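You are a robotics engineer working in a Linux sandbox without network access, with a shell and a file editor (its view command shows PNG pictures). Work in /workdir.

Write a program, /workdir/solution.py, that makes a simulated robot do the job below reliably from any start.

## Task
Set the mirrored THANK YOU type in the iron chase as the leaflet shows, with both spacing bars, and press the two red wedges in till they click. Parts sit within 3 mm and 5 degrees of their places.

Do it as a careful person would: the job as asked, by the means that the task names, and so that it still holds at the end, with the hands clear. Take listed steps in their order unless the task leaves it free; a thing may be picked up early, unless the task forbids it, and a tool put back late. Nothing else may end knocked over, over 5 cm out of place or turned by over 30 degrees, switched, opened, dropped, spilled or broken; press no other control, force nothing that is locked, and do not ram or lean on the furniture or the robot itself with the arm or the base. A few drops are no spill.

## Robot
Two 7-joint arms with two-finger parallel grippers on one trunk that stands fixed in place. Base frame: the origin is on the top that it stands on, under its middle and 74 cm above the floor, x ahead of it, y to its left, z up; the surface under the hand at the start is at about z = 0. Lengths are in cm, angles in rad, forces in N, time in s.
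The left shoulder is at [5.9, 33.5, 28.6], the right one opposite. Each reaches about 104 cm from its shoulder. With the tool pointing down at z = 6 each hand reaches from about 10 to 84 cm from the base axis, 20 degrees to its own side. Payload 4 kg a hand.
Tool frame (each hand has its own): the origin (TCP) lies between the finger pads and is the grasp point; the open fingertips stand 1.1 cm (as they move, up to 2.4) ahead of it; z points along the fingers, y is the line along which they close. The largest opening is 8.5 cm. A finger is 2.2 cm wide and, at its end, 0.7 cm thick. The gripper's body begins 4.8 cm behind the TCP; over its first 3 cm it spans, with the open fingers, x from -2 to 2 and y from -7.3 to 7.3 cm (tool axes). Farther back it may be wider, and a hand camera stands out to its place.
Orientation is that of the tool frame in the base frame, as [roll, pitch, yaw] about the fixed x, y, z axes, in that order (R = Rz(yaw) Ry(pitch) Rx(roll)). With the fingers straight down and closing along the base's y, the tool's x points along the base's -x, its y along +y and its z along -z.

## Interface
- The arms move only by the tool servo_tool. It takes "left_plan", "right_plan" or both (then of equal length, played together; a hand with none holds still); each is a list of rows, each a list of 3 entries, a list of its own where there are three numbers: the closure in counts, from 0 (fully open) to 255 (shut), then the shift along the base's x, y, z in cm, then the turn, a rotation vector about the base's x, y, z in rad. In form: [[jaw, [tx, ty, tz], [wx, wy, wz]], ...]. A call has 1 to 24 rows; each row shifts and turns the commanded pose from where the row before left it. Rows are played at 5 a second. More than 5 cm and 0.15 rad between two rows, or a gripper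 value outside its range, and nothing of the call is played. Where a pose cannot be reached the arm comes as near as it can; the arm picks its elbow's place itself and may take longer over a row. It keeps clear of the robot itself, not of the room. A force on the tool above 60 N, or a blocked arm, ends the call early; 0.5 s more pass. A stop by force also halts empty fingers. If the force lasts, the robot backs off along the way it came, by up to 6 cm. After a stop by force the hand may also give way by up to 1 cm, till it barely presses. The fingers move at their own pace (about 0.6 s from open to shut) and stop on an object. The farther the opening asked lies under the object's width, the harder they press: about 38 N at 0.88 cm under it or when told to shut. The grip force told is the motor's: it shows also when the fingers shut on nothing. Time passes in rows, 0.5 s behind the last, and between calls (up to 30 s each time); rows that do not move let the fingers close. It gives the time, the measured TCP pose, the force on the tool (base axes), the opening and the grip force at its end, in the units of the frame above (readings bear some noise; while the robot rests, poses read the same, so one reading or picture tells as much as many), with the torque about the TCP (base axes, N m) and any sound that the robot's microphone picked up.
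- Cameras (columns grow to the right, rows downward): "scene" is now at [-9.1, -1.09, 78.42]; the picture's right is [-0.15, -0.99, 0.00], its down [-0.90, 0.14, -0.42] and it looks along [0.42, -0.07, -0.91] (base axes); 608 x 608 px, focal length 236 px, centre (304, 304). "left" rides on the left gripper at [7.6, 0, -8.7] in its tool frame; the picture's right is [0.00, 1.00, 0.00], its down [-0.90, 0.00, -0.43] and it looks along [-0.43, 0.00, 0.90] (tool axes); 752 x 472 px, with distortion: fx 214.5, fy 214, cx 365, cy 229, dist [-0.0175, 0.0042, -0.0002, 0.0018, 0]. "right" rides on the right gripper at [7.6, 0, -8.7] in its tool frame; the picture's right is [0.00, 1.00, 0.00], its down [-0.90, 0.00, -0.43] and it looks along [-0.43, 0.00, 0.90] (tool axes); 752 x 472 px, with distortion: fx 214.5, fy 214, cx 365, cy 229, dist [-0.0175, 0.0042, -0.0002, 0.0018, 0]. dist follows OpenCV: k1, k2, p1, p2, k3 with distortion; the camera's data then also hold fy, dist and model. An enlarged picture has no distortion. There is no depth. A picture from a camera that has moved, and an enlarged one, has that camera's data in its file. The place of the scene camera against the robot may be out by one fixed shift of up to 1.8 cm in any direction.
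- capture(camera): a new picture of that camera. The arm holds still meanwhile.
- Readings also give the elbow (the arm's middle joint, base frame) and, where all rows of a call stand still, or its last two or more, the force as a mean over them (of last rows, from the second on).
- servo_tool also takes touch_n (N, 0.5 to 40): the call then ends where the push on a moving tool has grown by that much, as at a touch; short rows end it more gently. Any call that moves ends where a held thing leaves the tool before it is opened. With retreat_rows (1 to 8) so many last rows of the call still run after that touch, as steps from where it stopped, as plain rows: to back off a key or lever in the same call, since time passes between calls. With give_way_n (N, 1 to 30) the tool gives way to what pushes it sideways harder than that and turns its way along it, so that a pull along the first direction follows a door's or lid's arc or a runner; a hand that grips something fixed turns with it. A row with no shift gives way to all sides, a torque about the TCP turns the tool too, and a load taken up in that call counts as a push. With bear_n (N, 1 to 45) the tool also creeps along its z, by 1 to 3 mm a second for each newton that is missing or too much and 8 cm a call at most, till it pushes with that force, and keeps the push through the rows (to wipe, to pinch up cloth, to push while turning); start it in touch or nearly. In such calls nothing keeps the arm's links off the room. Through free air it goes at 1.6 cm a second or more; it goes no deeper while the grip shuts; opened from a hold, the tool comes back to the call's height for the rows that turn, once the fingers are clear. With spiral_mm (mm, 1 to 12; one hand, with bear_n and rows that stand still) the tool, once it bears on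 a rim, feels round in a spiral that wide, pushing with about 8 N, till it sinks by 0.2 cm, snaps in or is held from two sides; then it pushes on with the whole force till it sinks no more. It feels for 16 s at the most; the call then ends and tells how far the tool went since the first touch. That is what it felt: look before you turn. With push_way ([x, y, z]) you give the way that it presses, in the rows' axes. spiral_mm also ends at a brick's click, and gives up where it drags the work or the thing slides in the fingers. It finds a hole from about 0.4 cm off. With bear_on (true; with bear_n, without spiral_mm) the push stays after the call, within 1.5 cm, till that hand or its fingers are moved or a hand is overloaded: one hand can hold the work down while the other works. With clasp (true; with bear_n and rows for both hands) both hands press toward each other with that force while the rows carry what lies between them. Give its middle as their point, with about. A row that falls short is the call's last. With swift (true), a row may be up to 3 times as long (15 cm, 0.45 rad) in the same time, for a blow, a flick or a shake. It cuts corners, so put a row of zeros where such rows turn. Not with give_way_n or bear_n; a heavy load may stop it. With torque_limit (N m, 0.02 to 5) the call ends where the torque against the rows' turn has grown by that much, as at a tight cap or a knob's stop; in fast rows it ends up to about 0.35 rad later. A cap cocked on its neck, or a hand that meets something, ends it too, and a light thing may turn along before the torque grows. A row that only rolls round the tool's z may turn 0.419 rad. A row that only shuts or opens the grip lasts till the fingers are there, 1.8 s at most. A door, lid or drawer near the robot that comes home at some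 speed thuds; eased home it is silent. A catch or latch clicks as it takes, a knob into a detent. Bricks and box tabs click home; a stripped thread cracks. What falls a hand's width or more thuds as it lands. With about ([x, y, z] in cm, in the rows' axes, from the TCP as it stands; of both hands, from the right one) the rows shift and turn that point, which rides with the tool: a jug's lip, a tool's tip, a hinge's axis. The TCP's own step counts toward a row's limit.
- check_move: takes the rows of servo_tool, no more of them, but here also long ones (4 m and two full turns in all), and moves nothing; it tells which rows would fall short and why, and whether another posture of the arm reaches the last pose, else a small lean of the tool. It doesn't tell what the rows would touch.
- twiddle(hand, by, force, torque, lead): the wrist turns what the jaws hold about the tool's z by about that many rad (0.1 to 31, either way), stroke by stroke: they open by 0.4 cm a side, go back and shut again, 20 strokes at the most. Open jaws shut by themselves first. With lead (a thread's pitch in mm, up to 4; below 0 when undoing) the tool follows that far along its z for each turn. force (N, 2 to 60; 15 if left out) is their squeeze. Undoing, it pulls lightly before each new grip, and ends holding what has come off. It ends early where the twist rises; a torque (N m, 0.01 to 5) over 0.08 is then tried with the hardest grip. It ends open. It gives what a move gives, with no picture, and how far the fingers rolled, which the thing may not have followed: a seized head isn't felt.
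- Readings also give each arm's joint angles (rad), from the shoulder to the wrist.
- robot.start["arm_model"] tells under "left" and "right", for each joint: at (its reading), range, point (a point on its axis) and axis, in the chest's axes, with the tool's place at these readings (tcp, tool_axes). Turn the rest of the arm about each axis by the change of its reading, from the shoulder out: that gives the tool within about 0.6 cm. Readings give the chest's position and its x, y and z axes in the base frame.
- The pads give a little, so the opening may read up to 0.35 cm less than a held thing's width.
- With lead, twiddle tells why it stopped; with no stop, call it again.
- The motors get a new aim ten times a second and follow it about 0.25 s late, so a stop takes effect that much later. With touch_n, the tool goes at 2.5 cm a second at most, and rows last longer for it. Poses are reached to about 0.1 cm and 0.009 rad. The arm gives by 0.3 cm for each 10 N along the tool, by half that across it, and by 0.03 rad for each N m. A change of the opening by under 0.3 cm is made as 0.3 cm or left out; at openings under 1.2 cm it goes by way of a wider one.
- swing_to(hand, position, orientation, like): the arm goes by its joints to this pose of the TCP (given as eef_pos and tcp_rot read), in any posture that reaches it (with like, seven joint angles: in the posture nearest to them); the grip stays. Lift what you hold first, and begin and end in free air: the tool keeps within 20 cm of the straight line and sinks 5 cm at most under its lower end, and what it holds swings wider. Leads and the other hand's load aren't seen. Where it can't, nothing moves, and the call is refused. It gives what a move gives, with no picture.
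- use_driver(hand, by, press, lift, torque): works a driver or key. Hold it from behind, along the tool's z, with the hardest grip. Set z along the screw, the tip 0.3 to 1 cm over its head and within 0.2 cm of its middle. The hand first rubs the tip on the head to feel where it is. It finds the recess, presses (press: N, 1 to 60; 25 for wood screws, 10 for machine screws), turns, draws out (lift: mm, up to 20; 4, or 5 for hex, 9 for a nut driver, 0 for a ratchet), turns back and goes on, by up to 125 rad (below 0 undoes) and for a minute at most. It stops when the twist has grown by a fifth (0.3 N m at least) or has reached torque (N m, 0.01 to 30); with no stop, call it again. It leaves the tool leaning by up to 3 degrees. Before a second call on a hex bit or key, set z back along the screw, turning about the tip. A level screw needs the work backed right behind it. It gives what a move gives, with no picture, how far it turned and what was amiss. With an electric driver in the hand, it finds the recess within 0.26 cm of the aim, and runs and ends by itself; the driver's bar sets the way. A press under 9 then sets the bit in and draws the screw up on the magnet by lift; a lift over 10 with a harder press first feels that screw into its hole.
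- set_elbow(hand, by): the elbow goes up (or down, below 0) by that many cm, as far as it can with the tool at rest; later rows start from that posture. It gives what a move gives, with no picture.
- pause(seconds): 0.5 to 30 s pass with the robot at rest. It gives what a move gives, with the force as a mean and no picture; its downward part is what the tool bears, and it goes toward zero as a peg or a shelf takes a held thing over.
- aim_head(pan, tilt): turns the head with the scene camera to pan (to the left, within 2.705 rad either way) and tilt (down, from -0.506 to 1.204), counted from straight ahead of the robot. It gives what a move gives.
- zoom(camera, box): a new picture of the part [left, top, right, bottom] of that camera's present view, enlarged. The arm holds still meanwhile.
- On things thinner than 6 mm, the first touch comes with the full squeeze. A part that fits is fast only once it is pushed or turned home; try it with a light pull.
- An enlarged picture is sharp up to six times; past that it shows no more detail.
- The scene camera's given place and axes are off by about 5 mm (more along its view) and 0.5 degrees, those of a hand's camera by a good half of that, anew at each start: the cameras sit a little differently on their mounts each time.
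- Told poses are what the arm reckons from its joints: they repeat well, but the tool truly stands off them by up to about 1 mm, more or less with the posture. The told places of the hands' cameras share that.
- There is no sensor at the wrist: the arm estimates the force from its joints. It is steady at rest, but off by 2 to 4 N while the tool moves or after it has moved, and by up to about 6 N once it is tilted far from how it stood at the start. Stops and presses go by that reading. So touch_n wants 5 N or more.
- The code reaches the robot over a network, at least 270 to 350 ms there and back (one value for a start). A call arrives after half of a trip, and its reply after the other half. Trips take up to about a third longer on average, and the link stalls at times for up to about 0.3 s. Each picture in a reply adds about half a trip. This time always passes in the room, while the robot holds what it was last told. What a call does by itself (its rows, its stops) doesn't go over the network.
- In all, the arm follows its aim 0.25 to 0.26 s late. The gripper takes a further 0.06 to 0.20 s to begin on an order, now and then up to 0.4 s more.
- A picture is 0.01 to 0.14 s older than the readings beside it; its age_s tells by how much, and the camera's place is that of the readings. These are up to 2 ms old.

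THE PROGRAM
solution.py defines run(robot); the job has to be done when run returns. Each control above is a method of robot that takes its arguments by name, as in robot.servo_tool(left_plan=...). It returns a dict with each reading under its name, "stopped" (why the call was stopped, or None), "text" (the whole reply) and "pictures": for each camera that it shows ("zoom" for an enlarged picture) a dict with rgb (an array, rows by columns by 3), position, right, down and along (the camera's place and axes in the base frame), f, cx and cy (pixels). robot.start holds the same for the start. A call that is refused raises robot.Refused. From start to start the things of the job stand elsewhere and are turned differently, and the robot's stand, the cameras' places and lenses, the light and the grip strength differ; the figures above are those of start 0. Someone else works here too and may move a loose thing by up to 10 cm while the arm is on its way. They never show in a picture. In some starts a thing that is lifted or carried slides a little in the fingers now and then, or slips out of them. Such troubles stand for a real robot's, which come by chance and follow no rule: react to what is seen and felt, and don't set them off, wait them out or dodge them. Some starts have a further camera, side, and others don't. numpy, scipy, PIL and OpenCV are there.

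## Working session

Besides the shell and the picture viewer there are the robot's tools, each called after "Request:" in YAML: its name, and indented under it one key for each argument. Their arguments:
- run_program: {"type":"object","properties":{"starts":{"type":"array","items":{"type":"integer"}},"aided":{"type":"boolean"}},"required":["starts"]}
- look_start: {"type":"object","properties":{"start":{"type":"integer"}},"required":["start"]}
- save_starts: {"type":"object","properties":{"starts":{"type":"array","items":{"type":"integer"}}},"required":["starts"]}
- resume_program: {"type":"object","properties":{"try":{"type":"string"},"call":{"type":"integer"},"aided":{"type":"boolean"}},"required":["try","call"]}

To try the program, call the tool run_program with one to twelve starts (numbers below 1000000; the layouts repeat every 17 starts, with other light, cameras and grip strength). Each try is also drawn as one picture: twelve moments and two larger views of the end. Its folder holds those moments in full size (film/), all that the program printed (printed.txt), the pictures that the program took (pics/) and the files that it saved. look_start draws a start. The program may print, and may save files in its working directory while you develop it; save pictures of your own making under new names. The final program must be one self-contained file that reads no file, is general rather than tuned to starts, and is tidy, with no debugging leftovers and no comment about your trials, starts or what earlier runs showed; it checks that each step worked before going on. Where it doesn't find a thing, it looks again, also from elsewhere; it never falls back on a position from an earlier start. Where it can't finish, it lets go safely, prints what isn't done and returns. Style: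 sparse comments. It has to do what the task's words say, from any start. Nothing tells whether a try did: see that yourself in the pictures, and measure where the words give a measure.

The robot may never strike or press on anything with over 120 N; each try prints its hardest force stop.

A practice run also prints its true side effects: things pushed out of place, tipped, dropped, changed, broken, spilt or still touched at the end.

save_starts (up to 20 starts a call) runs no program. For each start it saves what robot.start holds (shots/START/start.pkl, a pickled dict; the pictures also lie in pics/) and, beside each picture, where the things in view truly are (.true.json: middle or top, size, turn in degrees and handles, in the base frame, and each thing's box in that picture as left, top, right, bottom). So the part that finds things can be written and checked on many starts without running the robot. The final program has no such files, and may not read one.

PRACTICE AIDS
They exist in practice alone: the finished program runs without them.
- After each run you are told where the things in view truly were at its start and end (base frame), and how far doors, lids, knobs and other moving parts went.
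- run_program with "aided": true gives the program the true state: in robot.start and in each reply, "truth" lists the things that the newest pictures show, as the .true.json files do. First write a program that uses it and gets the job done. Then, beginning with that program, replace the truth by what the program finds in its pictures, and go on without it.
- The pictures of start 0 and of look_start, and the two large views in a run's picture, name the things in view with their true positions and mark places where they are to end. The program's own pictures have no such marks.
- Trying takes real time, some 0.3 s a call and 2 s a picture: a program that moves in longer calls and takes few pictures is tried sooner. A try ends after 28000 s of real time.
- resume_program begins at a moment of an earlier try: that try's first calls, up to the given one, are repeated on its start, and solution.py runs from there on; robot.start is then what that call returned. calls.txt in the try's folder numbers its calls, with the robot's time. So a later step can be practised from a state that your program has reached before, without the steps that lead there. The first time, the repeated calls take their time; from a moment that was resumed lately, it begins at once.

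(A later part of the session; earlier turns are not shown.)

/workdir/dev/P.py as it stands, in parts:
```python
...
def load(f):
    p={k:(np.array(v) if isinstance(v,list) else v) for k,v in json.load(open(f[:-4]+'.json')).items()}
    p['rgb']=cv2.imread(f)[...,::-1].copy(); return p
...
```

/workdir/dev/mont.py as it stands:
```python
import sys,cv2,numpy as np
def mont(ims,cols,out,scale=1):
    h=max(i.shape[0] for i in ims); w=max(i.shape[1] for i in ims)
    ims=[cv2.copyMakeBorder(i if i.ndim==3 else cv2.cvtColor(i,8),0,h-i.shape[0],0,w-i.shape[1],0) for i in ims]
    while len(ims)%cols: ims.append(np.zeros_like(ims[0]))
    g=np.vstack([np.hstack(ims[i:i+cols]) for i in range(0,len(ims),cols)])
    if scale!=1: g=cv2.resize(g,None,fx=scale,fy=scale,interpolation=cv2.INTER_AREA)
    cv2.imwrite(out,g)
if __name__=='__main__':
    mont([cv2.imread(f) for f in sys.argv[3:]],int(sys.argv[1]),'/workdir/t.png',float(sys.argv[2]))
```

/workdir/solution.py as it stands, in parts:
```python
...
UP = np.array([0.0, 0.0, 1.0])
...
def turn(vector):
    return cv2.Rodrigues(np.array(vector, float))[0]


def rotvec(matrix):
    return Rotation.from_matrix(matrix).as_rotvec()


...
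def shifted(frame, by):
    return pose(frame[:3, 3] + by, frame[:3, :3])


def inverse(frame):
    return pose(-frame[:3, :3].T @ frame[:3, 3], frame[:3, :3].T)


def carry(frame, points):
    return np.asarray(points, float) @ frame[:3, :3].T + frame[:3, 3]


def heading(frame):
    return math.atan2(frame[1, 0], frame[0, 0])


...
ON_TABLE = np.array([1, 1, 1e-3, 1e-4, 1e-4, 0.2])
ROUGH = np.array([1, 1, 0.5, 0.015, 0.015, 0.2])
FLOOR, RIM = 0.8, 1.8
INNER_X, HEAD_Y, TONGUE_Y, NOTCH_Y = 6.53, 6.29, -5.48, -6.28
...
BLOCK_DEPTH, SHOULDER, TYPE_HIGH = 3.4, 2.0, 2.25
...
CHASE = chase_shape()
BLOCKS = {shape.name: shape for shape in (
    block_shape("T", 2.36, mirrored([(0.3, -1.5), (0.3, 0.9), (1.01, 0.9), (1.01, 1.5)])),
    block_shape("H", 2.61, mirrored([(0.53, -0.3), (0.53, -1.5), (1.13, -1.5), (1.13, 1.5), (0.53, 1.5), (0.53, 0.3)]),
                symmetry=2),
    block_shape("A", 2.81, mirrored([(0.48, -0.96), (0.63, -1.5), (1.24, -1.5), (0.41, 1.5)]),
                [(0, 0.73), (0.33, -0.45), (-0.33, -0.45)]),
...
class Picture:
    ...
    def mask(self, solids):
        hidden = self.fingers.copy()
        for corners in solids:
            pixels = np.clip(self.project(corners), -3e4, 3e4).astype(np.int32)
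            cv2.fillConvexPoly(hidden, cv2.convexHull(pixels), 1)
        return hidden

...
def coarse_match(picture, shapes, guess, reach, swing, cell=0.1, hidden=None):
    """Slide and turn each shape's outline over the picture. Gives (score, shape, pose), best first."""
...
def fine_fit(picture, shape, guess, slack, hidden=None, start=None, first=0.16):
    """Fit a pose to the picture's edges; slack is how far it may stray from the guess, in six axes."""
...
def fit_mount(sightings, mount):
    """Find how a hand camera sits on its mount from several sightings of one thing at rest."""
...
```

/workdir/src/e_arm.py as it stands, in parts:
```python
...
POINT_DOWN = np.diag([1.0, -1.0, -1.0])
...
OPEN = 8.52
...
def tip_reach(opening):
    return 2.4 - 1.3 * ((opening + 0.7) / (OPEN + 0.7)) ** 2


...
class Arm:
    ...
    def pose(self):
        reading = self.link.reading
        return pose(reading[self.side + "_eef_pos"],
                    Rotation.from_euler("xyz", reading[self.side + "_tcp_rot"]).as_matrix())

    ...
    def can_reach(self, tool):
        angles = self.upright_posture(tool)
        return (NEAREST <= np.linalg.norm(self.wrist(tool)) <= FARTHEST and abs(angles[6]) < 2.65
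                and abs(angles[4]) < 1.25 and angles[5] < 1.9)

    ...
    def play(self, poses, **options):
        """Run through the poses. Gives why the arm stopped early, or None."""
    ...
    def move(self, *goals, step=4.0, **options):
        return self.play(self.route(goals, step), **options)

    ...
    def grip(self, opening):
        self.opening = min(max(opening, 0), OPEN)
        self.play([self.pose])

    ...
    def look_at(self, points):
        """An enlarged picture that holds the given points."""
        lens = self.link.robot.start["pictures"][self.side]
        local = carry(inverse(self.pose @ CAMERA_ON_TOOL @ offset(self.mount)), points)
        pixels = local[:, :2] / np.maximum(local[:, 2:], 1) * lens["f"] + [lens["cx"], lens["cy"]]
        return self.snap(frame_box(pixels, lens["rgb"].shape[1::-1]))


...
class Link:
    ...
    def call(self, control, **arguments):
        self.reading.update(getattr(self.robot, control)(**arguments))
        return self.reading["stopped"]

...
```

```bash
cd /workdir && cat src/e_arm.py dev/e3.py dev/P.py
```

```text
# ---------------------------------------------------------------- the arms

POINT_DOWN = np.diag([1.0, -1.0, -1.0])
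CAMERA_ON_TOOL = pose((7.6, 0, -8.7), np.array([[0, 1, 0], [-0.903, 0, -0.43], [-0.43, 0, 0.903]]).T)
OPEN = 8.52
NEAREST, FARTHEST = 25.6, 71.8
STILL = [0.0, 0.0, 0.0]


class Trouble(Exception):
    """A step did not work out."""


def tip_reach(opening):
    return 2.4 - 1.3 * ((opening + 0.7) / (OPEN + 0.7)) ** 2


def finger_solids(opening):
    """Corner points of the fingers and the gripper's body, in the tool frame."""
    half, tip = opening / 2, tip_reach(opening)
    solids = [box((-3.8, 3.8), (-3.8, 3.8), (-6.0, -9.0))]
    for side in (-1, 1):
        solids.append(box((-1.2, 1.2), (side * (half - 0.04), side * (half + 0.9)), (tip + 0.1, tip - 3.8)))
        solids.append(box((-0.9, 0.9), (side * half, side * (half + 1.6)), (tip - 1.5, tip - 3.8)))
        solids.append(np.r_[box((-2, 2), (side * half, side * (half + 3.2)), (tip - 3.6,)),
                            box((-2, 2), (0, side * 7.3), (-7.5,))])
    return solids


class Arm:
    def __init__(self, link, side):
        self.link, self.side = link, side
        model = link.robot.start["arm_model"][side]
        points = np.array(model["point"] + [model["tcp"]]) + link.reading["chest position"]
        self.shoulder = np.array([*points[0, :2], points[1, 2]])
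        self.upper, self.fore, self.hand = (np.linalg.norm(points[i + 2] - points[i]) for i in (1, 3, 5))
        self.mirror = -np.sign(model["axis"][0][2])
        self.opening = OPEN
        self.mount = np.zeros(6)
        self.calibrated = False

    @property
    def pose(self):
        reading = self.link.reading
        return pose(reading[self.side + "_eef_pos"],
                    Rotation.from_euler("xyz", reading[self.side + "_tcp_rot"]).as_matrix())

    @property
    def width(self):
        return self.link.reading[self.side + "_grip_width"]

    @property
    def force(self):
        return np.array(self.link.reading[self.side + "_force"])

    @property
    def angles(self):
        return np.array(self.link.reading[self.side + "_joint angles"])

    def wrist(self, tool):
        return tool[:3, 3] - self.hand * tool[:3, 2] - self.shoulder

    def bearing(self, point):
        return math.atan2(point[1] - self.shoulder[1], point[0] - self.shoulder[0])

    def upright_posture(self, tool):
        """Joint angles that reach a pose with the elbow straight up."""
        wrist = self.wrist(tool)
        span = np.clip(np.linalg.norm(wrist), 15, self.upper + self.fore - 0.01)
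        azimuth = math.atan2(wrist[1], wrist[0])
        bend = math.acos((span ** 2 - self.upper ** 2 - self.fore ** 2) / (2 * self.upper * self.fore))
        lean = (math.atan2(math.hypot(*wrist[:2]), wrist[2])
                - math.atan2(self.fore * math.sin(bend), self.upper + self.fore * math.cos(bend)))
        rest = (turn(UP * azimuth) @ turn([0, lean + bend, 0])).T @ tool[:3, :3]
        roll = math.atan2(rest[1, 2], rest[0, 2])
        flex = math.acos(np.clip(rest[2, 2], -1, 1))
        spin = math.atan2(-rest[2, 1], rest[2, 0])
        m = self.mirror
        return np.array([-m * azimuth, lean, 0, bend, m * roll, flex, m * spin])

    def can_reach(self, tool):
        angles = self.upright_posture(tool)
        return (NEAREST <= np.linalg.norm(self.wrist(tool)) <= FARTHEST and abs(angles[6]) < 2.65
                and abs(angles[4]) < 1.25 and angles[5] < 1.9)

    def coordinates(self, tool):
        wrist = self.wrist(tool)
        azimuth = math.atan2(wrist[1], wrist[0])
        axis = np.cross(-UP, tool[:3, 2])
        tilt = axis * math.acos(np.clip(-tool[2, 2], -1, 1)) / (np.linalg.norm(axis) + 1e-12)
        spin = wrap(heading(turn(-tilt) @ tool[:3, :3]) - azimuth)
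        if abs(spin) > 2.2 and spin * self.mirror * self.angles[6] > 0 and np.allclose(tool, self.pose, atol=0.02):
            spin -= math.copysign(math.tau, spin)
        return np.array([*wrist[:2], tool[2, 3], *tilt[:2], spin])

    def path(self, start, goal, step=4.0):
        """Poses along a straight way that bends round the shoulder and keeps the last joint off its stops."""
        first, last = self.coordinates(start), self.coordinates(goal)
        nearest = min(NEAREST + 0.5, *(np.linalg.norm(self.wrist(t)) for t in (start, goal)))

        def at(share):
            x, y, z, *tilt, spin = first + share * (last - first)
            axes = turn([*tilt, 0]) @ turn(UP * (math.atan2(y, x) + spin)) @ POINT_DOWN
            rise = z - self.hand * axes[2, 2] - self.shoulder[2]
            swell = max(1.0, math.sqrt(max(nearest ** 2 - rise ** 2, 0)) / math.hypot(x, y))
            return pose(self.shoulder + [x * swell, y * swell, rise] + self.hand * axes[:, 2], axes)

        fine = [at(s) for s in np.linspace(0, 1, 25)]
        cost = np.cumsum([0] + [max(np.linalg.norm(b[:3, 3] - a[:3, 3]) / step,
                                    np.linalg.norm(rotvec(b[:3, :3] @ a[:3, :3].T)) / 0.13) + 1e-9
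                                for a, b in zip(fine, fine[1:])])
        count = math.ceil(cost[-1])
        weights = np.r_[0.4, np.ones(count), 0.4] if count > 1 else np.ones(1)
        marks = np.cumsum(weights) / weights.sum() * cost[-1]
        return [at(s) for s in np.interp(marks, cost, np.linspace(0, 1, 25))]

    def rows(self, poses):
        jaw = int(round(np.interp(self.opening, (0, 3.52, 5.24, OPEN), (255, 150, 100, 0))))
        poses = [self.pose] + list(poses)
        return [[jaw, (b[:3, 3] - a[:3, 3]).tolist(), rotvec(b[:3, :3] @ a[:3, :3].T).tolist()]
                for a, b in zip(poses, poses[1:])]

    def play(self, poses, **options):
        """Run through the poses. Gives why the arm stopped early, or None."""
        rows = self.rows(poses)
        for part in np.array_split(np.arange(len(rows)), math.ceil(len(rows) / 24)):
            stopped = self.link.call("servo_tool", **{self.side + "_plan": [rows[i] for i in part]}, **options)
            if stopped:
                return stopped
        return None

    def route(self, goals, step=4.0):
        poses = [self.pose]
        for goal in goals:
            poses += self.path(poses[-1], goal, step)
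        return poses[1:]

    def move(self, *goals, step=4.0, **options):
        return self.play(self.route(goals, step), **options)

    def settle(self, goal, within=0.02, tries=4):
        for _ in range(tries):
            error = inverse(self.pose) @ goal
            if np.linalg.norm(error[:3, 3]) < within and np.linalg.norm(rotvec(error[:3, :3])) < within / 6:
                break
            self.play([goal])

    def grip(self, opening):
        self.opening = min(max(opening, 0), OPEN)
        self.play([self.pose])

    def clear_of_robot(self, goals):
        poses = self.route(goals)
        picks = np.unique(np.linspace(0, len(poses) - 1, 24).round().astype(int))
        try:
            reply = self.link.robot.check_move(**{self.side + "_plan": self.rows([poses[i] for i in picks])})
        except self.link.robot.Refused:
            return False
        return "fall short" not in reply["text"]

    def snap(self, region):
        picture = Picture(self.link.zoom(self.side, region), self.mount)
        picture.fingers = picture.mask([carry(self.pose, s) for s in finger_solids(self.width)])
        picture.fingers = cv2.dilate(picture.fingers, np.ones((5, 5), np.uint8))
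        return picture

    def look_at(self, points):
        """An enlarged picture that holds the given points."""
        lens = self.link.robot.start["pictures"][self.side]
        local = carry(inverse(self.pose @ CAMERA_ON_TOOL @ offset(self.mount)), points)
        pixels = local[:, :2] / np.maximum(local[:, 2:], 1) * lens["f"] + [lens["cx"], lens["cy"]]
        return self.snap(frame_box(pixels, lens["rgb"].shape[1::-1]))


def frame_box(pixels, size):
    size = np.array(size)
    low, high = np.clip(pixels.min(0), 0, size), np.clip(pixels.max(0), 0, size)
    half = size / 2 * np.clip(np.max((high - low) / size), 1 / 6, 1)
    middle = np.clip((low + high) / 2, half, size - half)
    return [int(round(v)) for v in (*(middle - half), *(middle + half))]


class Link:
    def __init__(self, robot):
        self.robot, self.reading = robot, dict(robot.start)

    def call(self, control, **arguments):
        self.reading.update(getattr(self.robot, control)(**arguments))
        return self.reading["stopped"]

    def zoom(self, camera, region):
        return self.robot.zoom(camera=camera, box=list(region))["pictures"]["zoom"]

def tool(p,psi,pitch=0): return pose(p,turn(UP*psi)@POINT_DOWN@turn([0,pitch,0]))
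def run(robot):
    k=Link(robot); L,R=Arm(k,'left'),Arm(k,'right')
    def show(a,t=''): print(t,'t',k.reading['time'],a.pose[:3,3],a.angles.round(2),a.upright_posture(a.pose).round(2),a.force,a.width,k.reading['stopped'])
    print(L.shoulder,L.upper,L.fore,L.hand,L.mirror,R.mirror)
    show(L);show(R)
    g=tool((36,-33,42),0); R.move(g); show(R)
    try:
        k.call('swing_to',hand='right',position=g[:3,3].tolist(),orientation=Rotation.from_matrix(g[:3,:3]).as_euler('xyz').tolist(),like=R.upright_posture(g).tolist()); show(R,'swing')
    except robot.Refused as e: print('refused',e)
    R.move(tool((28,-61,35),-.9)); show(R)
    L.move(tool((35,8,30),-.7)); show(L)
    k.call('set_elbow',hand='left',by=10); show(L,'elbow')
    L.move(tool((25,5,22),0,.5)); show(L); L.snap([0,0,752,472])
    L.move(tool((35,-2,12),0)); show(L)
    for psi in (0,-1.57):
      print('psi',psi)
      for x in (6,9,12,15,18):
        print(x,[ '.' if L.clear_of_robot([tool((30,y,10),psi-.3),tool((x,y,10),psi),tool((x,y,3.5),psi)]) else 'X' for y in (6,3,0,-3,-6,-12,-18,-24)])
    L.move(tool((33,-1,12),0))
    for w in (8.52,6,4.2,3.3,1.5,0):
        L.grip(w); L.move(tool((33,-1,3.2),0)); f0=L.force
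        st=L.move(tool((33,-1,.5),0),step=.1,touch_n=5); a=L.pose[2,3]; f=L.force
        k.call('pause',seconds=.5)
        print('tip',w,L.width,a,f0,f,L.pose[2,3],L.force,st)
    L.move(tool((33,-1,8),0))
    rng=np.random.default_rng(0)
    for i in range(8):
        g=tool(np.array([33,-1,7])+rng.normal(0,1.5,3),rng.normal(0,.3)); L.move(g,step=1); e=[]
        for j in range(4):
            d=inverse(g)@L.pose; e.append((10*(L.pose[:3,3]-g[:3,3])).round(1).tolist()+[round(1000*np.linalg.norm(rotvec(d[:3,:3])))]); L.play([g])
        g=shifted(g,[0,0,-2]); L.move(g,step=.5); d=inverse(g)@L.pose
        print(e,'down',(10*(L.pose[:3,3]-g[:3,3])).round(1),(1000*rotvec(d[:3,:3])).round())
import sys,glob,json,pickle,time,os
sys.path.insert(0,'/workdir/dev')
from mont import mont
for _f in sorted(glob.glob('/workdir/src/*.py')):
    exec(compile(open(_f).read(),_f,'exec'))
def load(f):
    p={k:(np.array(v) if isinstance(v,list) else v) for k,v in json.load(open(f[:-4]+'.json')).items()}
    p['rgb']=cv2.imread(f)[...,::-1].copy(); return p
def draw(s,im=None):
    p=s.picture
    if im is None: im=p.rgb[...,::-1].astype(np.uint8).copy()
    pts,_,k=s.shape.edges(carry(inverse(s.pose),p.eye))
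    for u in p.project(carry(s.pose,pts)): cv2.circle(im,tuple(np.int32(u*16+.5)),16,(255,0,255),-1,cv2.LINE_AA,4)
    if s.edges:
        e=edge_errors(p,s.pose,s.edges)
        for u,x in zip(s.edges['pixels'],e):
            if abs(x)<max(.9,.022*p.scale(s.pose[:3,3])): cv2.circle(im,tuple(np.int32(u*16+.5)),20,(255,255,0),-1,cv2.LINE_AA,4)
    return im
def ps(T): return f"[{T[0,3]:.2f} {T[1,3]:.2f} {T[2,3]:.2f} yaw {math.degrees(heading(T)):.1f} tilt {math.degrees(math.acos(min(1,T[2,2]))):.1f}]"
```

View /workdir/start0/pics/000_scene.png

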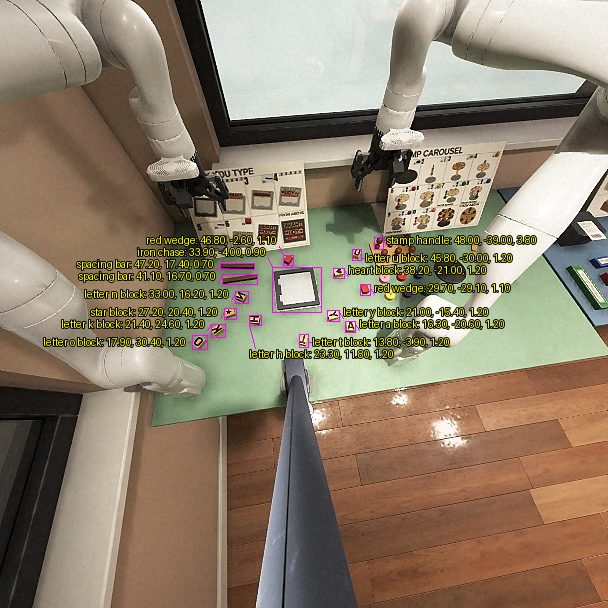

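```bash
cd /workdir && ls shots/0 shots/0/pics && cat shots/0/pics/*scene*.true.json | head -c 5000; echo; cat dev/e2.py dev/xlib.py; cat runs/006_start5/printed.txt | tail -40
```

```text
shots/0:
pics
start.pkl

shots/0/pics:
000_left.json
000_left.png
000_left.true.json
000_right.json
000_right.png
000_right.true.json
000_scene.json
000_scene.png
000_scene.true.json
{"time_s": 0.0, "things": [{"name": "iron chase", "centre": [33.9, -4.0, 0.9], "size": [16.8, 16.2, 1.8], "yaw": 180.0, "tilt": 0, "foot_top_z": [0.0, 1.8], "box": [272, 267, 321, 312]}, {"name": "letter t block", "centre": [13.8, -3.9, 1.2], "size": [2.4, 3.4, 2.3], "yaw": 67.0, "tilt": 0, "foot_top_z": [0.0, 2.3], "box": [299, 334, 308, 347]}, {"name": "letter h block", "centre": [23.3, 11.8, 1.2], "size": [2.6, 3.4, 2.3], "yaw": -14.0, "tilt": 0, "foot_top_z": [0.0, 2.3], "box": [249, 315, 261, 325]}, {"name": "letter a block", "centre": [16.3, -20.6, 1.2], "size": [2.8, 3.4, 2.3], "yaw": -99.0, "tilt": 0, "foot_top_z": [0.0, 2.3], "box": [345, 321, 355, 332]}, {"name": "letter n block", "centre": [33.0, 16.2, 1.2], "size": [2.7, 3.4, 2.3], "yaw": -32.0, "tilt": 0, "foot_top_z": [0.0, 2.3], "box": [235, 291, 248, 303]}, {"name": "letter k block", "centre": [21.4, 24.6, 1.2], "size": [2.5, 3.4, 2.3], "yaw": -148.0, "tilt": 0, "foot_top_z": [0.0, 2.3], "box": [211, 324, 225, 337]}, {"name": "star block", "centre": [27.2, 20.4, 1.2], "size": [2.5, 3.4, 2.3], "yaw": -167.0, "tilt": 0, "foot_top_z": [0.0, 2.3], "box": [224, 308, 236, 319]}, {"name": "letter y block", "centre": [21.0, -15.4, 1.2], "size": [2.8, 3.4, 2.3], "yaw": -172.0, "tilt": 0, "foot_top_z": [0.0, 2.3], "box": [327, 310, 339, 321]}, {"name": "letter o block", "centre": [17.9, 30.4, 1.2], "size": [2.6, 3.4, 2.3], "yaw": 47.0, "tilt": 0, "foot_top_z":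 [0.0, 2.3], "box": [192, 335, 207, 349]}, {"name": "letter u block", "centre": [45.8, -30.0, 1.2], "size": [2.4, 3.4, 2.3], "yaw": -119.0, "tilt": 0, "foot_top_z": [0.0, 2.3], "box": [352, 249, 361, 260]}, {"name": "heart block", "centre": [38.2, -21.0, 1.2], "size": [2.6, 3.4, 2.3], "yaw": -176.0, "tilt": 0, "foot_top_z": [0.0, 2.3], "box": [333, 268, 344, 278]}, {"name": "spacing bar", "centre": [41.1, 16.7, 0.7], "size": [12.9, 1.6, 1.3], "yaw": -88.0, "tilt": 0, "foot_top_z": [0.0, 1.3], "box": [222, 274, 257, 284]}, {"name": "spacing bar", "centre": [47.2, 17.4, 0.7], "size": [12.9, 1.6, 1.3], "yaw": -100.0, "tilt": 0, "foot_top_z": [0.0, 1.3], "box": [220, 263, 254, 269]}, {"name": "red wedge", "centre": [29.7, -29.1, 1.1], "size": [3.0, 2.4, 2.2], "yaw": 3.0, "tilt": 0, "foot_top_z": [0.0, 2.2], "box": [360, 284, 370, 295]}, {"name": "red wedge", "centre": [46.8, -2.6, 1.1], "size": [3.0, 2.4, 2.2], "yaw": -40.0, "tilt": 0, "foot_top_z": [0.0, 2.2], "box": [283, 255, 293, 265]}, {"name": "stamp handle", "centre": [48.0, -39.0, 3.8], "size": [2.5, 2.5, 5.6], "yaw": 90.0, "tilt": 0, "foot_top_z": [1.0, 6.6], "box": [374, 237, 383, 249]}]}
def run(robot):
    x=X(robot); h='left'
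    T=robot.start['truth']
    x.go('right',[35,-48,32]); x.show('right')
    for plan in ([[0,[-30,15,-25],[0,0,0]]], [[0,[0,-30,-25],[0,0,0]],[0,[0,0,0],[0,0,3]],[0,[-30,0,0],[0,0,0]],[0,[-5,-10,0],[0,0,0]]],[[0,[0,0,-10],[0,0,0]]]):
        r=robot.check_move(left_plan=plan); print({k:v for k,v in r.items() if k!='truth'})
    order=sorted([t for t in T if t['name']!='stamp handle' and t['centre'][1]<30],key=lambda t:t['centre'][1])
    for t in order:
        P=np.array(t['centre']); P[2]=t['foot_top_z'][1]
        big={'iron chase':10,'spacing bar':7}.get(t['name'],2.6)
        views=[(math.pi,7.6,3),(math.pi,0,3.5),(math.pi*1.4,3,3.5)] if big<5 else [(math.pi,5,7),(math.pi,0,12),(math.pi*1.5,4,6),(math.pi*.6,4,6)]
        if P[0]>45 and big<5: views[0]=(math.pi*1.4,7.6,3)
        for i,(yaw,off,dz) in enumerate(views):
            u=np.array([math.cos(yaw),math.sin(yaw),0])
            if i==0: x.go(h,[*(P-u*off)[:2],10],down(math.pi))
            if yaw<2: x.go(h,x.pose(h)[0],down(math.pi))
            x.go(h,P-u*off+[0,0,dz],down(yaw))
            x.zoom_at(h,P,big,t)
        x.show(h,t['name']); print(x.last['left_joint angles'],x.last['left_elbow'])
        x.rel(h,[0,0,4],4)
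    x.save()
import numpy as np, pickle, json, cv2, math
from scipy.spatial.transform import Rotation as Rot
def down(yaw, pitch=0.0):
    """tool down; tool x (camera side) at heading yaw; pitch about tool y"""
    c,s=math.cos(yaw),math.sin(yaw)
    R=np.array([[c,s,0],[s,-c,0],[0,0,-1.]])
    return R@Rot.from_rotvec([0,pitch,0]).as_matrix()
class X:
    def __init__(s,robot):
        s.r=robot; s.last=robot.start; s.jaw={'left':0,'right':0}; s.log=[]
    def pose(s,h):
        return np.array(s.last[h+'_eef_pos']),Rot.from_euler('xyz',s.last[h+'_tcp_rot']).as_matrix()
    def rows(s,h,p,R,step=3.,turn=.14,jaw=None):
        p0,R0=s.pose(h)
        d=np.array(p,float)-p0; w=Rot.from_matrix(R@R0.T).as_rotvec() if R is not None else np.zeros(3)
        n=max(1,int(np.ceil(max(np.linalg.norm(d)/step,np.linalg.norm(w)/turn))))
        return [[s.jaw[h],(d/n).tolist(),(w/n).tolist()]]*n
    def play(s,h,rows,**k):
        for i in range(0,len(rows),24):
            s.last=s.r.servo_tool(**{h+'_plan':rows[i:i+24]},**k)
            if s.last['stopped']: print('STOP',s.last['stopped']); break
        return s.last
    def go(s,h,p,R=None,step=3.,**k):
        return s.play(h,s.rows(h,p,R,step),**k)
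    def rel(s,h,d,step=1.,**k):
        d=np.array(d,float); n=max(1,int(np.ceil(np.linalg.norm(d)/step)))
        return s.play(h,[[s.jaw[h],(d/n).tolist(),[0,0,0]]]*n,**k)
    def grip(s,h,j):
        s.jaw[h]=int(j); return s.play(h,[[s.jaw[h],[0,0,0],[0,0,0]]])
    def zoom(s,h,box,tag=''):
        r=s.r.zoom(camera=h,box=[int(round(b)) for b in box]); p=r['pictures']['zoom']
        s.log.append(dict(tag=tag,cam=h,pic=p,truth=r.get('truth'),read={k:v for k,v in s.last.items() if k not in('pictures','truth','arm_model')}))
        return p
    def zoom_at(s,h,P,half,tag=''):
        p,R=s.pose(h); c=p+R@[7.6,0,-8.7]; q=R.T@(np.array(P)-c)
        u=q[1]; v=q@[-.903,0,-.43]; w=q@[-.43,0,.903]
        x,y=365+214.5*u/w,229+214*v/w; r=214.5*half/w
        box=[max(0,x-r*1.59),max(0,y-r),min(752,x+r*1.59),min(472,y+r)]
        return s.zoom(h,box,tag)
    def save(s,n='log.pkl'):
        pickle.dump(s.log,open(n,'wb'))
    def show(s,h,tag=''):
        l=s.last; print(tag,'t',l['time'],l[h+'_eef_pos'],l[h+'_tcp_rot'],'F',l[h+'_force'],'w',l[h+'_grip_width'],l[h+'_finger_force'],l['stopped'], [x for x in l['text'].split('\n') if 'sound' in x or 'click' in x or 'heard' in x])
[ 5.98 32.99 28.58] 42.08106581349859 31.441606193068445 30.950006462034867 1.0 -1.0
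 t 0.0 [45.25  8.25 30.95] [ 0.31  0.41 -0.38  1.37  0.15  1.4   2.45] [ 0.56  0.38  0.    1.38 -0.    1.38  2.58] [0. 0. 0.] 8.52 None
 t 0.0 [ 40.42 -36.29  29.58] [-2.25 -0.74 -1.29  1.75 -0.7   1.63 -2.12] [-0.1   0.11  0.    1.78 -0.    1.25 -3.04] [0. 0. 0.] 8.52 None
 t 7.0 [ 36.   -32.94  41.95] [-1.8   0.03 -1.79  1.51  0.02  1.64  0.01] [ 0.   -0.03  0.    1.53 -0.    1.64 -0.  ] [ 0.1  0.  -1.4] 8.52 None
swing t 12.6 [ 35.98 -33.04  42.02] [-1.76  0.02 -1.74  1.5   0.02  1.64  0.02] [ 0.   -0.03  0.    1.53  0.    1.65 -0.  ] [ 0.1  0.4 -0.7] 8.52 None
 t 15.6 [ 27.99 -60.92  34.96] [-1.91  0.36 -1.38  1.58  0.35  1.49 -0.39] [-0.9   0.1   0.    1.61 -0.    1.42  0.  ] [ 1.4  0.3 -0.6] 8.52 None
 t 20.6 [34.98  8.02 29.94] [ 0.67  0.2  -0.04  1.67  0.01  1.28 -0.02] [ 0.71  0.19  0.    1.67  0.    1.28 -0.01] [ 1.5  1.6 -0.2] 8.52 None
elbow t 21.7 [35.    8.02 29.95] [ 0.67  0.2  -0.04  1.66  0.01  1.28 -0.02] [ 0.71  0.19  0.    1.67  0.    1.28 -0.01] [1.6 1.5 0. ] 8.52 None
 t 24.6 [24.95  4.95 22.02] [ 1.55  0.12  0.14  2.19  0.65  0.85 -1.84] [ 1.42  0.12  0.    2.19  0.66  0.87 -1.86] [2.3 1.1 0.6] 8.52 None
 t 27.3 [35.08 -2.   11.92] [ 0.86  0.56 -0.03  1.75  0.03  0.83 -0.9 ] [ 0.88  0.56  0.    1.75  0.    0.83 -0.88] [0.1 2.5 0.4] 8.52 None
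psi 0
6 ['X', 'X', 'X', 'X', 'X', '.', '.', 'X']
9 ['.', '.', '.', '.', '.', '.', '.', 'X']
12 ['.', '.', '.', '.', '.', '.', '.', 'X']
15 ['.', '.', '.', '.', '.', '.', '.', '.']
18 ['.', '.', '.', '.', '.', '.', '.', '.']
psi -1.57
6 ['X', 'X', 'X', 'X', 'X', '.', '.', 'X']
9 ['.', 'X', 'X', 'X', '.', '.', '.', 'X']
12 ['.', '.', '.', '.', '.', '.', '.', 'X']
15 ['.', '.', '.', '.', '.', '.', '.', 'X']
18 ['.', '.', '.', '.', '.', '.', '.', '.']
tip 8.52 8.52 1.07 [-1.   1.4  1.7] [0.3 0.6 1.3] 1.07 [0.3 0.4 1.2] stopped in row 10 (left hand): the force on the tool changed by as much as was asked; the commanded pose now lies on the row's line, as far along as the tool got
tip 6 5.88 1.91 [-1.1  1.5  0.3] [-0.5  1.6  1.5] 1.91 [-0.6  1.6  1.3] stopped in row 8 (left hand): the force on the tool changed by as much as was asked; the commanded pose now lies on the row's line, as far along as the tool got
tip 4.2 4.2 2.23 [ 0.2  1.7 -0.5] [0.3 1.8 1.1] 2.23 [0.5 1.7 0.8] stopped in row 11 (left hand): the force on the tool changed by as much as was asked; the commanded pose now lies on the row's line, as far along as the tool got
tip 3.3 3.28 2.33 [ 0.3  0.9 -0.7] [0.1 2.  0.3] 2.33 [0.2 2.1 0.1] stopped in row 11 (left hand): the force on the tool changed by as much as was asked; the commanded pose now lies on the row's line, as far along as the tool got
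tip 1.5 1.48 2.44 [ 0.4  2.1 -2.4] [-0.6  1.5  0.7] 2.44 [-0.5  1.4  0.5] stopped in row 11 (left hand): the force on the tool changed by as much as was asked; the commanded pose now lies on the row's line, as far along as the tool got
tip 0 0.0 2.38 [ 0.7  1.7 -2.8] [1.  2.4 0.4] 2.38 [0.9 2.4 0.2] stopped in row 12 (left hand): the force on the tool changed by as much as was asked; the commanded pose now lies on the row's line, as far along as the tool got
[[0.0, 0.9, -1.0, 7], [-0.2, -0.4, 0.7, 10], [-0.4, -0.3, -0.4, 7], [0.9, 0.6, 0.6, 6]] down [-0.2 -0.  -0.2] [-6. -2. -4.]
[[0.0, 0.3, 1.3, 7], [0.3, -0.9, -1.2, 6], [-0.3, 0.1, -0.1, 8], [-0.3, -0.0, -0.1, 7]] down [ 0.1  0.1 -0.4] [ 2. -7.  0.]
[[0.2, -0.0, 0.8, 4], [-0.2, 0.2, -0.6, 4], [-0.1, 0.1, -0.5, 4], [-0.0, 0.4, 0.7, 6]] down [ 0.4  0.1 -0.6] [2. 3. 1.]
[[0.2, 0.4, 0.3, 3], [0.6, -0.1, 0.2, 2], [-1.0, -0.8, -0.0, 2], [0.4, 0.4, 0.1, 11]] down [-0.1  0.4  0.3] [ 1. -2.  0.]
[[-0.6, -1.0, 0.6, 9], [0.2, 0.4, -0.2, 6], [0.2, 0.7, -0.4, 4], [0.1, -0.3, 0.0, 2]] down [-0.3 -0.1 -0.8] [-2. -2.  1.]
[[-0.6, 0.6, 0.3, 8], [0.6, -0.6, 0.6, 4], [-0.7, 0.3, -0.5, 8], [0.5, 0.5, 0.5, 8]] down [ 0.  -0.4  0.5] [-2.  0. -1.]
[[-0.2, 0.8, -0.7, 9], [-0.1, -0.8, 0.9, 3], [0.0, 0.5, -0.5, 3], [-0.2, -0.7, -0.3, 3]] down [-0.9  0.1  0.1] [ 5. -3.  2.]
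[[0.5, 0.3, -0.2, 8], [-0.0, 0.2, -0.1, 9], [-0.6, 0.3, 0.2, 5], [0.6, -0.8, 0.5, 6]] down [-0.  -0.1  0.7] [-2. -3. -4.]
```

View /workdir/runs/006_start5/pics/011_zoom.png

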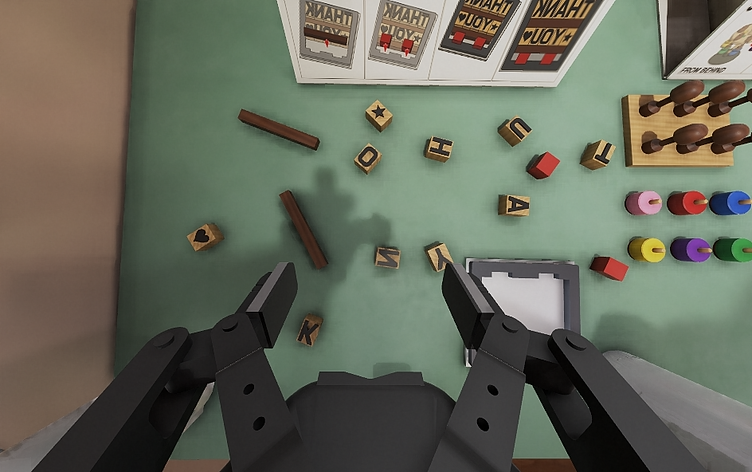

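```bash
cd /workdir && python3 - <<'E'
import pickle,json,numpy as np
s=pickle.load(open('shots/4/start.pkl','rb'))
print(s['arm_model']['left']['range'], s['arm_model']['right']['range'])
print(s.keys())
for n in (4,):
    for t in json.load(open(f'shots/{n}/pics/000_scene.true.json'))['things']: print(t['name'],t['centre'],t['yaw'])
E
python3 - <<'E'
import re
p='/workdir/src/e_arm.py'
s=open(p).read()
s=s.replace('''    return 2.4 - 1.3 * ((opening + 0.7) / (OPEN + 0.7)) ** 2''','''    """How far the fingertips stand ahead of the TCP; they swing on an arc."""
    return math.sqrt(5.7 ** 2 - (opening / 2 - 0.55) ** 2) - 3.26''')
open(p,'w').write(s)
import math
for w,r in ((8.52,1.07),(5.88,1.91),(4.2,2.23),(3.28,2.33),(1.48,2.44),(0,2.38)): print(w,r,round(math.sqrt(5.7**2-(w/2-.55)**2)-3.26,2))
E
```

```text
[[-3.05433, 3.05433], [-2.19911, 2.19911], [-3.05433, 3.05433], [0.03491, 2.53073], [-3.05433, 3.05433], [-2.04204, 2.04204], [-3.05433, 3.05433]] [[-3.05433, 3.05433], [-2.19911, 2.19911], [-3.05433, 3.05433], [0.03491, 2.53073], [-3.05433, 3.05433], [-2.04204, 2.04204], [-3.05433, 3.05433]]
dict_keys(['stopped', 'text', 'time', 'left_eef_pos', 'left_tcp_rot', 'left_force', 'left_moment', 'left_grip_width', 'left_finger_force', 'left_joint angles', 'left_elbow', 'right_eef_pos', 'right_tcp_rot', 'right_force', 'right_moment', 'right_grip_width', 'right_finger_force', 'right_joint angles', 'right_elbow', 'chest position', 'chest axes', 'head pan, tilt', 'pictures', 'arm_model'])
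iron chase [33.2, -4.5, 0.9] -90.0
letter t block [31.6, 9.8, 1.2] -120.0
letter h block [28.9, 28.7, 1.2] -170.0
letter a block [11.7, -20.6, 1.2] 134.0
letter n block [47.8, -12.3, 1.2] -162.0
letter k block [20.1, 17.8, 1.2] -1.0
star block [22.0, 8.6, 1.2] 136.0
letter y block [42.8, -21.8, 1.2] -42.0
letter o block [44.0, 9.7, 1.2] 33.0
letter u block [16.1, -5.9, 1.2] 133.0
heart block [15.2, -11.5, 1.2] 71.0
spacing bar [12.2, 4.8, 0.7] -91.0
spacing bar [43.3, 17.2, 0.7] 158.0
red wedge [48.3, 1.4, 1.1] 61.0
red wedge [31.5, -19.2, 1.1] -172.0
leaflet [63.4, -4.5, 13.3] -90.0
8.52 1.07 1.07
5.88 1.91 1.91
4.2 2.23 2.23
3.28 2.33 2.33
1.48 2.44 2.44
0 2.38 2.41
```

```bash
cd /workdir && python3 - <<'E'
p='/workdir/src/e_arm.py'
s=open(p).read()
s=s.replace('''        self.calibrated = False
''','''        self.calibrated = False
        self.aim = self.pose
''')
s=s.replace("np.allclose(tool, self.pose, atol=0.02)","np.allclose(tool, self.aim)")
s=s.replace("poses = [self.pose] + list(poses)","poses = [self.aim] + list(poses)")
s=s.replace('''            if stopped:
                return stopped
        return None
''','''            if stopped:
                self.aim = self.pose
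                return stopped
        self.aim = poses[-1]
        return None
''')
s=s.replace("poses = [self.pose]\n","poses = [self.aim]\n")
a=s.index("    def settle"); b=s.index("    def grip")
s=s[:a]+s[b:]
s=s.replace("self.play([self.pose])","self.play([self.aim])")
open(p,'w').write(s)
E
cat > dev/e4.py <<'E'

def tool(p,psi,pitch=0): return pose(p,turn(UP*psi)@POINT_DOWN@turn([0,pitch,0]))
def run(robot):
    np.set_printoptions(precision=2,suppress=True,linewidth=200)
    k=Link(robot); L,R=Arm(k,'left'),Arm(k,'right')
    TR={}
    for t in robot.start['truth']: TR.setdefault(t['name'],[]).append(pose([*t['centre'][:2],0],yaw=math.radians(t['yaw'])))
    def err(t=''):
        print(f'{t:12s}','t',k.reading['time'],10*(L.pose[:3,3]-L.aim[:3,3]),1000*rotvec(L.pose[:3,:3]@L.aim[:3,:3].T),'F',L.force,'w',L.width,k.reading['left_finger_force'],k.reading['stopped'],[x for x in k.reading['text'].split('\n') if 'sound' in x or 'click' in x or 'heard' in x])
    R.move(tool((28,-61,35),-.9))
    L.move(tool((33,-1,12),0)); err('long')
    for i in range(3): L.play([L.aim]); err('still')
    for i in range(2): L.play([L.aim]*4); err('still4')
    k.call('pause',seconds=1); err('pause')
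    for w in (5,3,5): L.grip(w); err('grip')
    for d in (.001,.01,.03,.1,.3,1):
        for s in (1,-1,1,-1):
            L.play([shifted(L.aim,[0,s*d,0])]); err(f'y {s*d}')
    for i in range(6): L.play([shifted(L.aim,[0,0,(-1)**i*.5*j]) for j in (1,2,3,4,4,4)]); err('z+still')
    for i in range(6): L.play([shifted(L.aim,[0,0,(-1)**i*.25*j]) for j in range(1,9)],touch_n=8); err('z touch')
    # calibrate
    C=TR['iron chase'][0]
    def see(shape,guess,slack=ROUGH,hide=(),pad=1.0,reach=1.0):
        pts=carry(guess,shape.corners*[1+pad/shape.size[0]*2,1+pad/shape.size[1]*2,1])
        p=L.look_at(pts); hid=p.mask(hide)
        st=coarse_match(p,[shape],guess,reach,.1,hidden=hid)[0][2] if reach else None
        s=fine_fit(p,shape,guess,slack,hid,start=st)
        return s
    def ps(T): return f"[{T[0,3]:.2f} {T[1,3]:.2f} {T[2,3]:.2f} yaw {math.degrees(heading(T)):.1f} tilt {math.degrees(math.acos(min(1,T[2,2]))):.1f}]"
    L.grip(OPEN); ss=[]
    for psi in (-2.6,-1.57,0,1.2):
        L.move(tool(C[:3,3]+[-3*math.cos(psi),-3*math.sin(psi),9],psi)); ss.append(see(CHASE,C)); print(ps(ss[-1].pose),ss[-1].support)
    L.mount,C=fit_mount(ss,L.mount); print(L.mount*1000,ps(C))
    placed=[]; x=-INNER_X
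    for name,tn in (('K','letter k block'),('N','letter n block'),('A','letter a block'),('H','letter h block'),('T','letter t block')):
        sh=BLOCKS[name]; P=TR[tn][0]; w=sh.size[0]
        slot=pose((x+w/2,HEAD_Y-1.7,FLOOR)); x+=w
        for flip in (0,math.pi):
            G=pose((0,0,SHOULDER-.8+tip_reach(3.3)),turn(UP*flip)@POINT_DOWN)
            if L.can_reach(P@G) and L.can_reach(C@slot@G): break
        else:
            G=pose((0,0,SHOULDER-.8+tip_reach(3.3)),turn(UP*0)@POINT_DOWN)
            print('no plan',name); continue
        L.opening=5.5
        L.move(shifted(L.aim,[0,0,4]),shifted(P@G,[0,0,6]),shifted(P@G,[0,0,3]))
        s=see(sh,P,ON_TABLE); P=s.pose; print(name,ps(P),s.support)
        L.move(shifted(P@G,[0,0,1.5]),P@G,step=1); err('at')
        L.grip(2.5); err('grip'); H=inverse(L.pose)@P
        L.move(shifted(L.aim,[0,0,4.2]),step=1.5); err('lift')
        s=see(sh,L.pose@H,np.array([.3,.3,.3,.1,.1,.1]),reach=0,pad=.6); print(' in hand',ps(inverse(L.pose@H)@s.pose),s.support)
        L.move(shifted(C@slot@G,[0,0,3.4]));err('hover')
        s=see(sh,L.pose@H,np.array([.3,.3,.02,.02,.02,.1]),reach=0,pad=.6); print(' in hand',ps(inverse(L.pose@H)@s.pose),s.support); H=inverse(L.pose)@s.pose
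        s=see(CHASE,C,ON_TABLE,[carry(L.pose@H,sh.corners)]+[carry(C@f,b.corners) for b,f in placed],reach=0); C=s.pose; print(' chase',ps(C),s.support)
        at=lambda dx,dy,dz: shifted(C@slot,C[:3,:3]@[dx,dy,dz])@inverse(H)
        L.move(at(.25,-.25,3),at(.25,-.25,.05),step=.7,touch_n=8); err('down')
        L.move(at(-.05,.05,.05),step=.15); err('slide')
        L.move(at(-.2,.05,.05),step=.15); err('push')
        L.move(at(-.4,.05,.05),step=.15); err('push')
        L.grip(4.5); err('open')
        L.move(shifted(L.aim,[0,0,4]),step=1.5)
        placed.append((sh,slot))
        s=see(CHASE,C,ON_TABLE,[carry(C@f,b.corners) for b,f in placed],reach=.5); C=s.pose; print(' chase',ps(C),s.support)
        s=see(sh,C@slot,ON_TABLE,reach=.4); print(' placed',ps(inverse(C@slot)@s.pose),s.support)
    print(k.reading['text'])
E
cat src/*.py dev/e4.py > solution.py
```

```text
(no output)
```

Request:
run_program:
  starts: [4]
  aided: true

```text
start 4: the program ran to its end; ended at 189 s after 111 calls; force stops 0; side effects: none; picture: runs/007_start4/film.png
truly, at the start (base frame, cm): iron chase middle [33.2, -4.5, 0.9], turned -90.0 degrees; letter t block middle [31.6, 9.8, 1.2], turned -120.0 degrees; letter h block middle [28.9, 28.7, 1.2], turned -170.0 degrees; letter a block middle [11.7, -20.6, 1.2], turned 134.0 degrees; letter n block middle [47.8, -12.3, 1.2], turned -162.0 degrees; letter k block middle [20.1, 17.8, 1.2], turned -1.0 degrees; star block middle [22.0, 8.6, 1.2], turned 136.0 degrees; letter y block middle [42.8, -21.8, 1.2], turned -42.0 degrees; letter o block middle [44.0, 9.7, 1.2], turned 33.0 degrees; letter u block middle [16.1, -5.9, 1.2], turned 133.0 degrees; heart block middle [15.2, -11.5, 1.2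], turned 71.0 degrees; spacing bar middle [12.2, 4.8, 0.7], turned -91.0 degrees; spacing bar middle [43.3, 17.2, 0.7], turned 158.0 degrees; red wedge middle [48.3, 1.4, 1.1], turned 61.0 degrees; red wedge middle [31.5, -19.2, 1.1], turned -172.0 degrees; leaflet middle [63.4, -4.5, 13.3], turned -90.0 degrees
truly, at the end (base frame, cm): iron chase middle [33.2, -4.5, 0.9], turned -90.0 degrees; letter t block middle [37.7, -7.8, 2.0], turned 88.0 degrees; letter h block middle [28.9, 28.7, 1.2], turned -170.0 degrees; letter a block middle [37.8, -4.4, 2.0], turned -91.0 degrees; letter n block middle [37.8, -1.6, 2.0], turned -90.0 degrees; letter k block middle [20.1, 17.8, 1.2], turned -1.0 degrees; star block middle [22.0, 8.6, 1.2], turned 136.0 degrees; letter y block middle [42.8, -21.8, 1.2], turned -42.0 degrees; letter o block middle [44.0, 9.7, 1.2], turned 33.0 degrees; letter u block middle [16.1, -5.9, 1.2], turned 133.0 degrees; heart block middle [15.2, -11.5, 1.2], turned 71.0 degrees; spacing bar middle [12.2, 4.8, 0.7], turned -91.0 degrees; spacing bar middle [43.3, 17.2, 0.7], turned 158.0 degrees; red wedge middle [48.3, 1.4, 1.1], turned 61.0 degrees; red wedge middle [31.5, -19.2, 1.1], turned -172.0 degrees; leaflet middle [63.4, -4.5, 13.3], turned -90.0 degrees
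  0.3 ] [-1.92  5.79 -4.79] F [-1.5 -2.4  2.7] w 3.4 39.1 None []
open         t 159.3 [-0.07 -1.79 -1.  ] [ 0.08  5.76 -2.79] F [ 1.8  0.1 -0.5] w 4.49 0.1 None []
 chase [33.10 -4.45 0.00 yaw -90.1 tilt 0.0] 0.9526462554931641
 placed [-0.17 -0.02 0.00 yaw -1.0 tilt 0.0] 0.8493976593017578
no plan H
T [31.57 9.83 0.00 yaw -119.9 tilt 0.0] 0.8920863270759583
at           t 168.1 [ 0.27 -1.94 -0.83] [ 0.3   0.51 -3.17] F [-0.4  0.2  1.3] w 5.47 0.1 None []
grip         t 169.5 [ 0.37 -2.04 -1.03] [-0.79 -1.38 -3.17] F [-0.4  0.2  1.4] w 3.4 39.1 None []
lift         t 171.3 [ 0.17 -1.44 -0.73] [-0.79 -1.38 -3.17] F [ 0.2 -0.5  0.1] w 3.4 39.4 None []
 in hand [0.05 0.02 0.03 yaw 0.2 tilt 0.3] 0.9520153403282166
hover        t 174.2 [ 0.12 -2.33 -1.24] [ 3.98  0.56 -3.88] F [0.2 0.9 0.9] w 3.4 38.7 None []
 in hand [-0.03 0.01 0.06 yaw -0.0 tilt 0.6] 0.9616122841835022
 chase [33.10 -4.47 0.00 yaw -90.1 tilt 0.0] 0.9592475891113281
down         t 178.1 [0. 0. 0.] [0. 0. 0.] F [0.5 0.  0.3] w 3.4 39.3 stopped in row 11 (left hand): the force on the tool changed by as much as was asked; the commanded pose now lies on the row's line, as far along as the tool got []
slide        t 180.9 [-1.74 -4.22  9.67] [-14.76   0.02  -4.12] F [-2.3 -1.5 15.5] w 3.4 39.4 None []
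push         t 182.6 [-1.45 -5.22  9.47] [-16.78  -1.96  -5.13] F [-0.4 -2.7 15. ] w 3.4 39.1 None []
push         t 184.2 [-1.15 -6.52  9.27] [-19.78  -1.95  -4.12] F [-1.  -3.8 14.8] w 3.4 39.5 None []
open         t 185.8 [-1.55 -6.22  9.17] [-18.78  -1.95  -4.12] F [-0.5  0.4 -0.7] w 4.49 0.0 None []
 chase [33.11 -4.46 0.00 yaw -90.1 tilt 0.0] 0.974517822265625
 placed [-0.44 -0.11 0.00 yaw -0.4 tilt 0.0] 0.21007195115089417
time: 187.6
left_eef_pos: [37.81, -9.53, 8.18]
left_tcp_rot: [-3.136, 0.007, -1.579]
left_force: [1.1, -0.5, -0.6]
left_moment: [-0.03, 0.21, -0.17]
left_grip_width: 4.49
left_finger_force: 0.0
left_joint angles: [0.789, 0.777, -0.243, 1.496, 0.229, 0.899, 0.473]
left_elbow: [27.1, 12.51, 58.69]
right_eef_pos: [28.03, -61.06, 35.08]
right_tcp_rot: [3.137, 0.0, -0.902]
right_force: [1.0, 1.7, 0.0]
right_moment: [-0.06, 0.22, -0.13]
right_grip_width: 8.52
right_finger_force: 0.1
right_joint angles: [-1.353, 0.138, -0.52, 1.588, 0.073, 1.433, -0.073]
right_elbow: [6.6, -38.51, 70.31]
left joints allow a turn about the tool's z of: [3.142, -4.363]
chest position: [-0.01, 0.0, 28.59]
chest axes: [[1.0, 0.0, 0.0], [0.0, 1.0, 0.0], [0.0, 0.0, 1.0]]
head pan, tilt: [-0.047, 1.147]
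```

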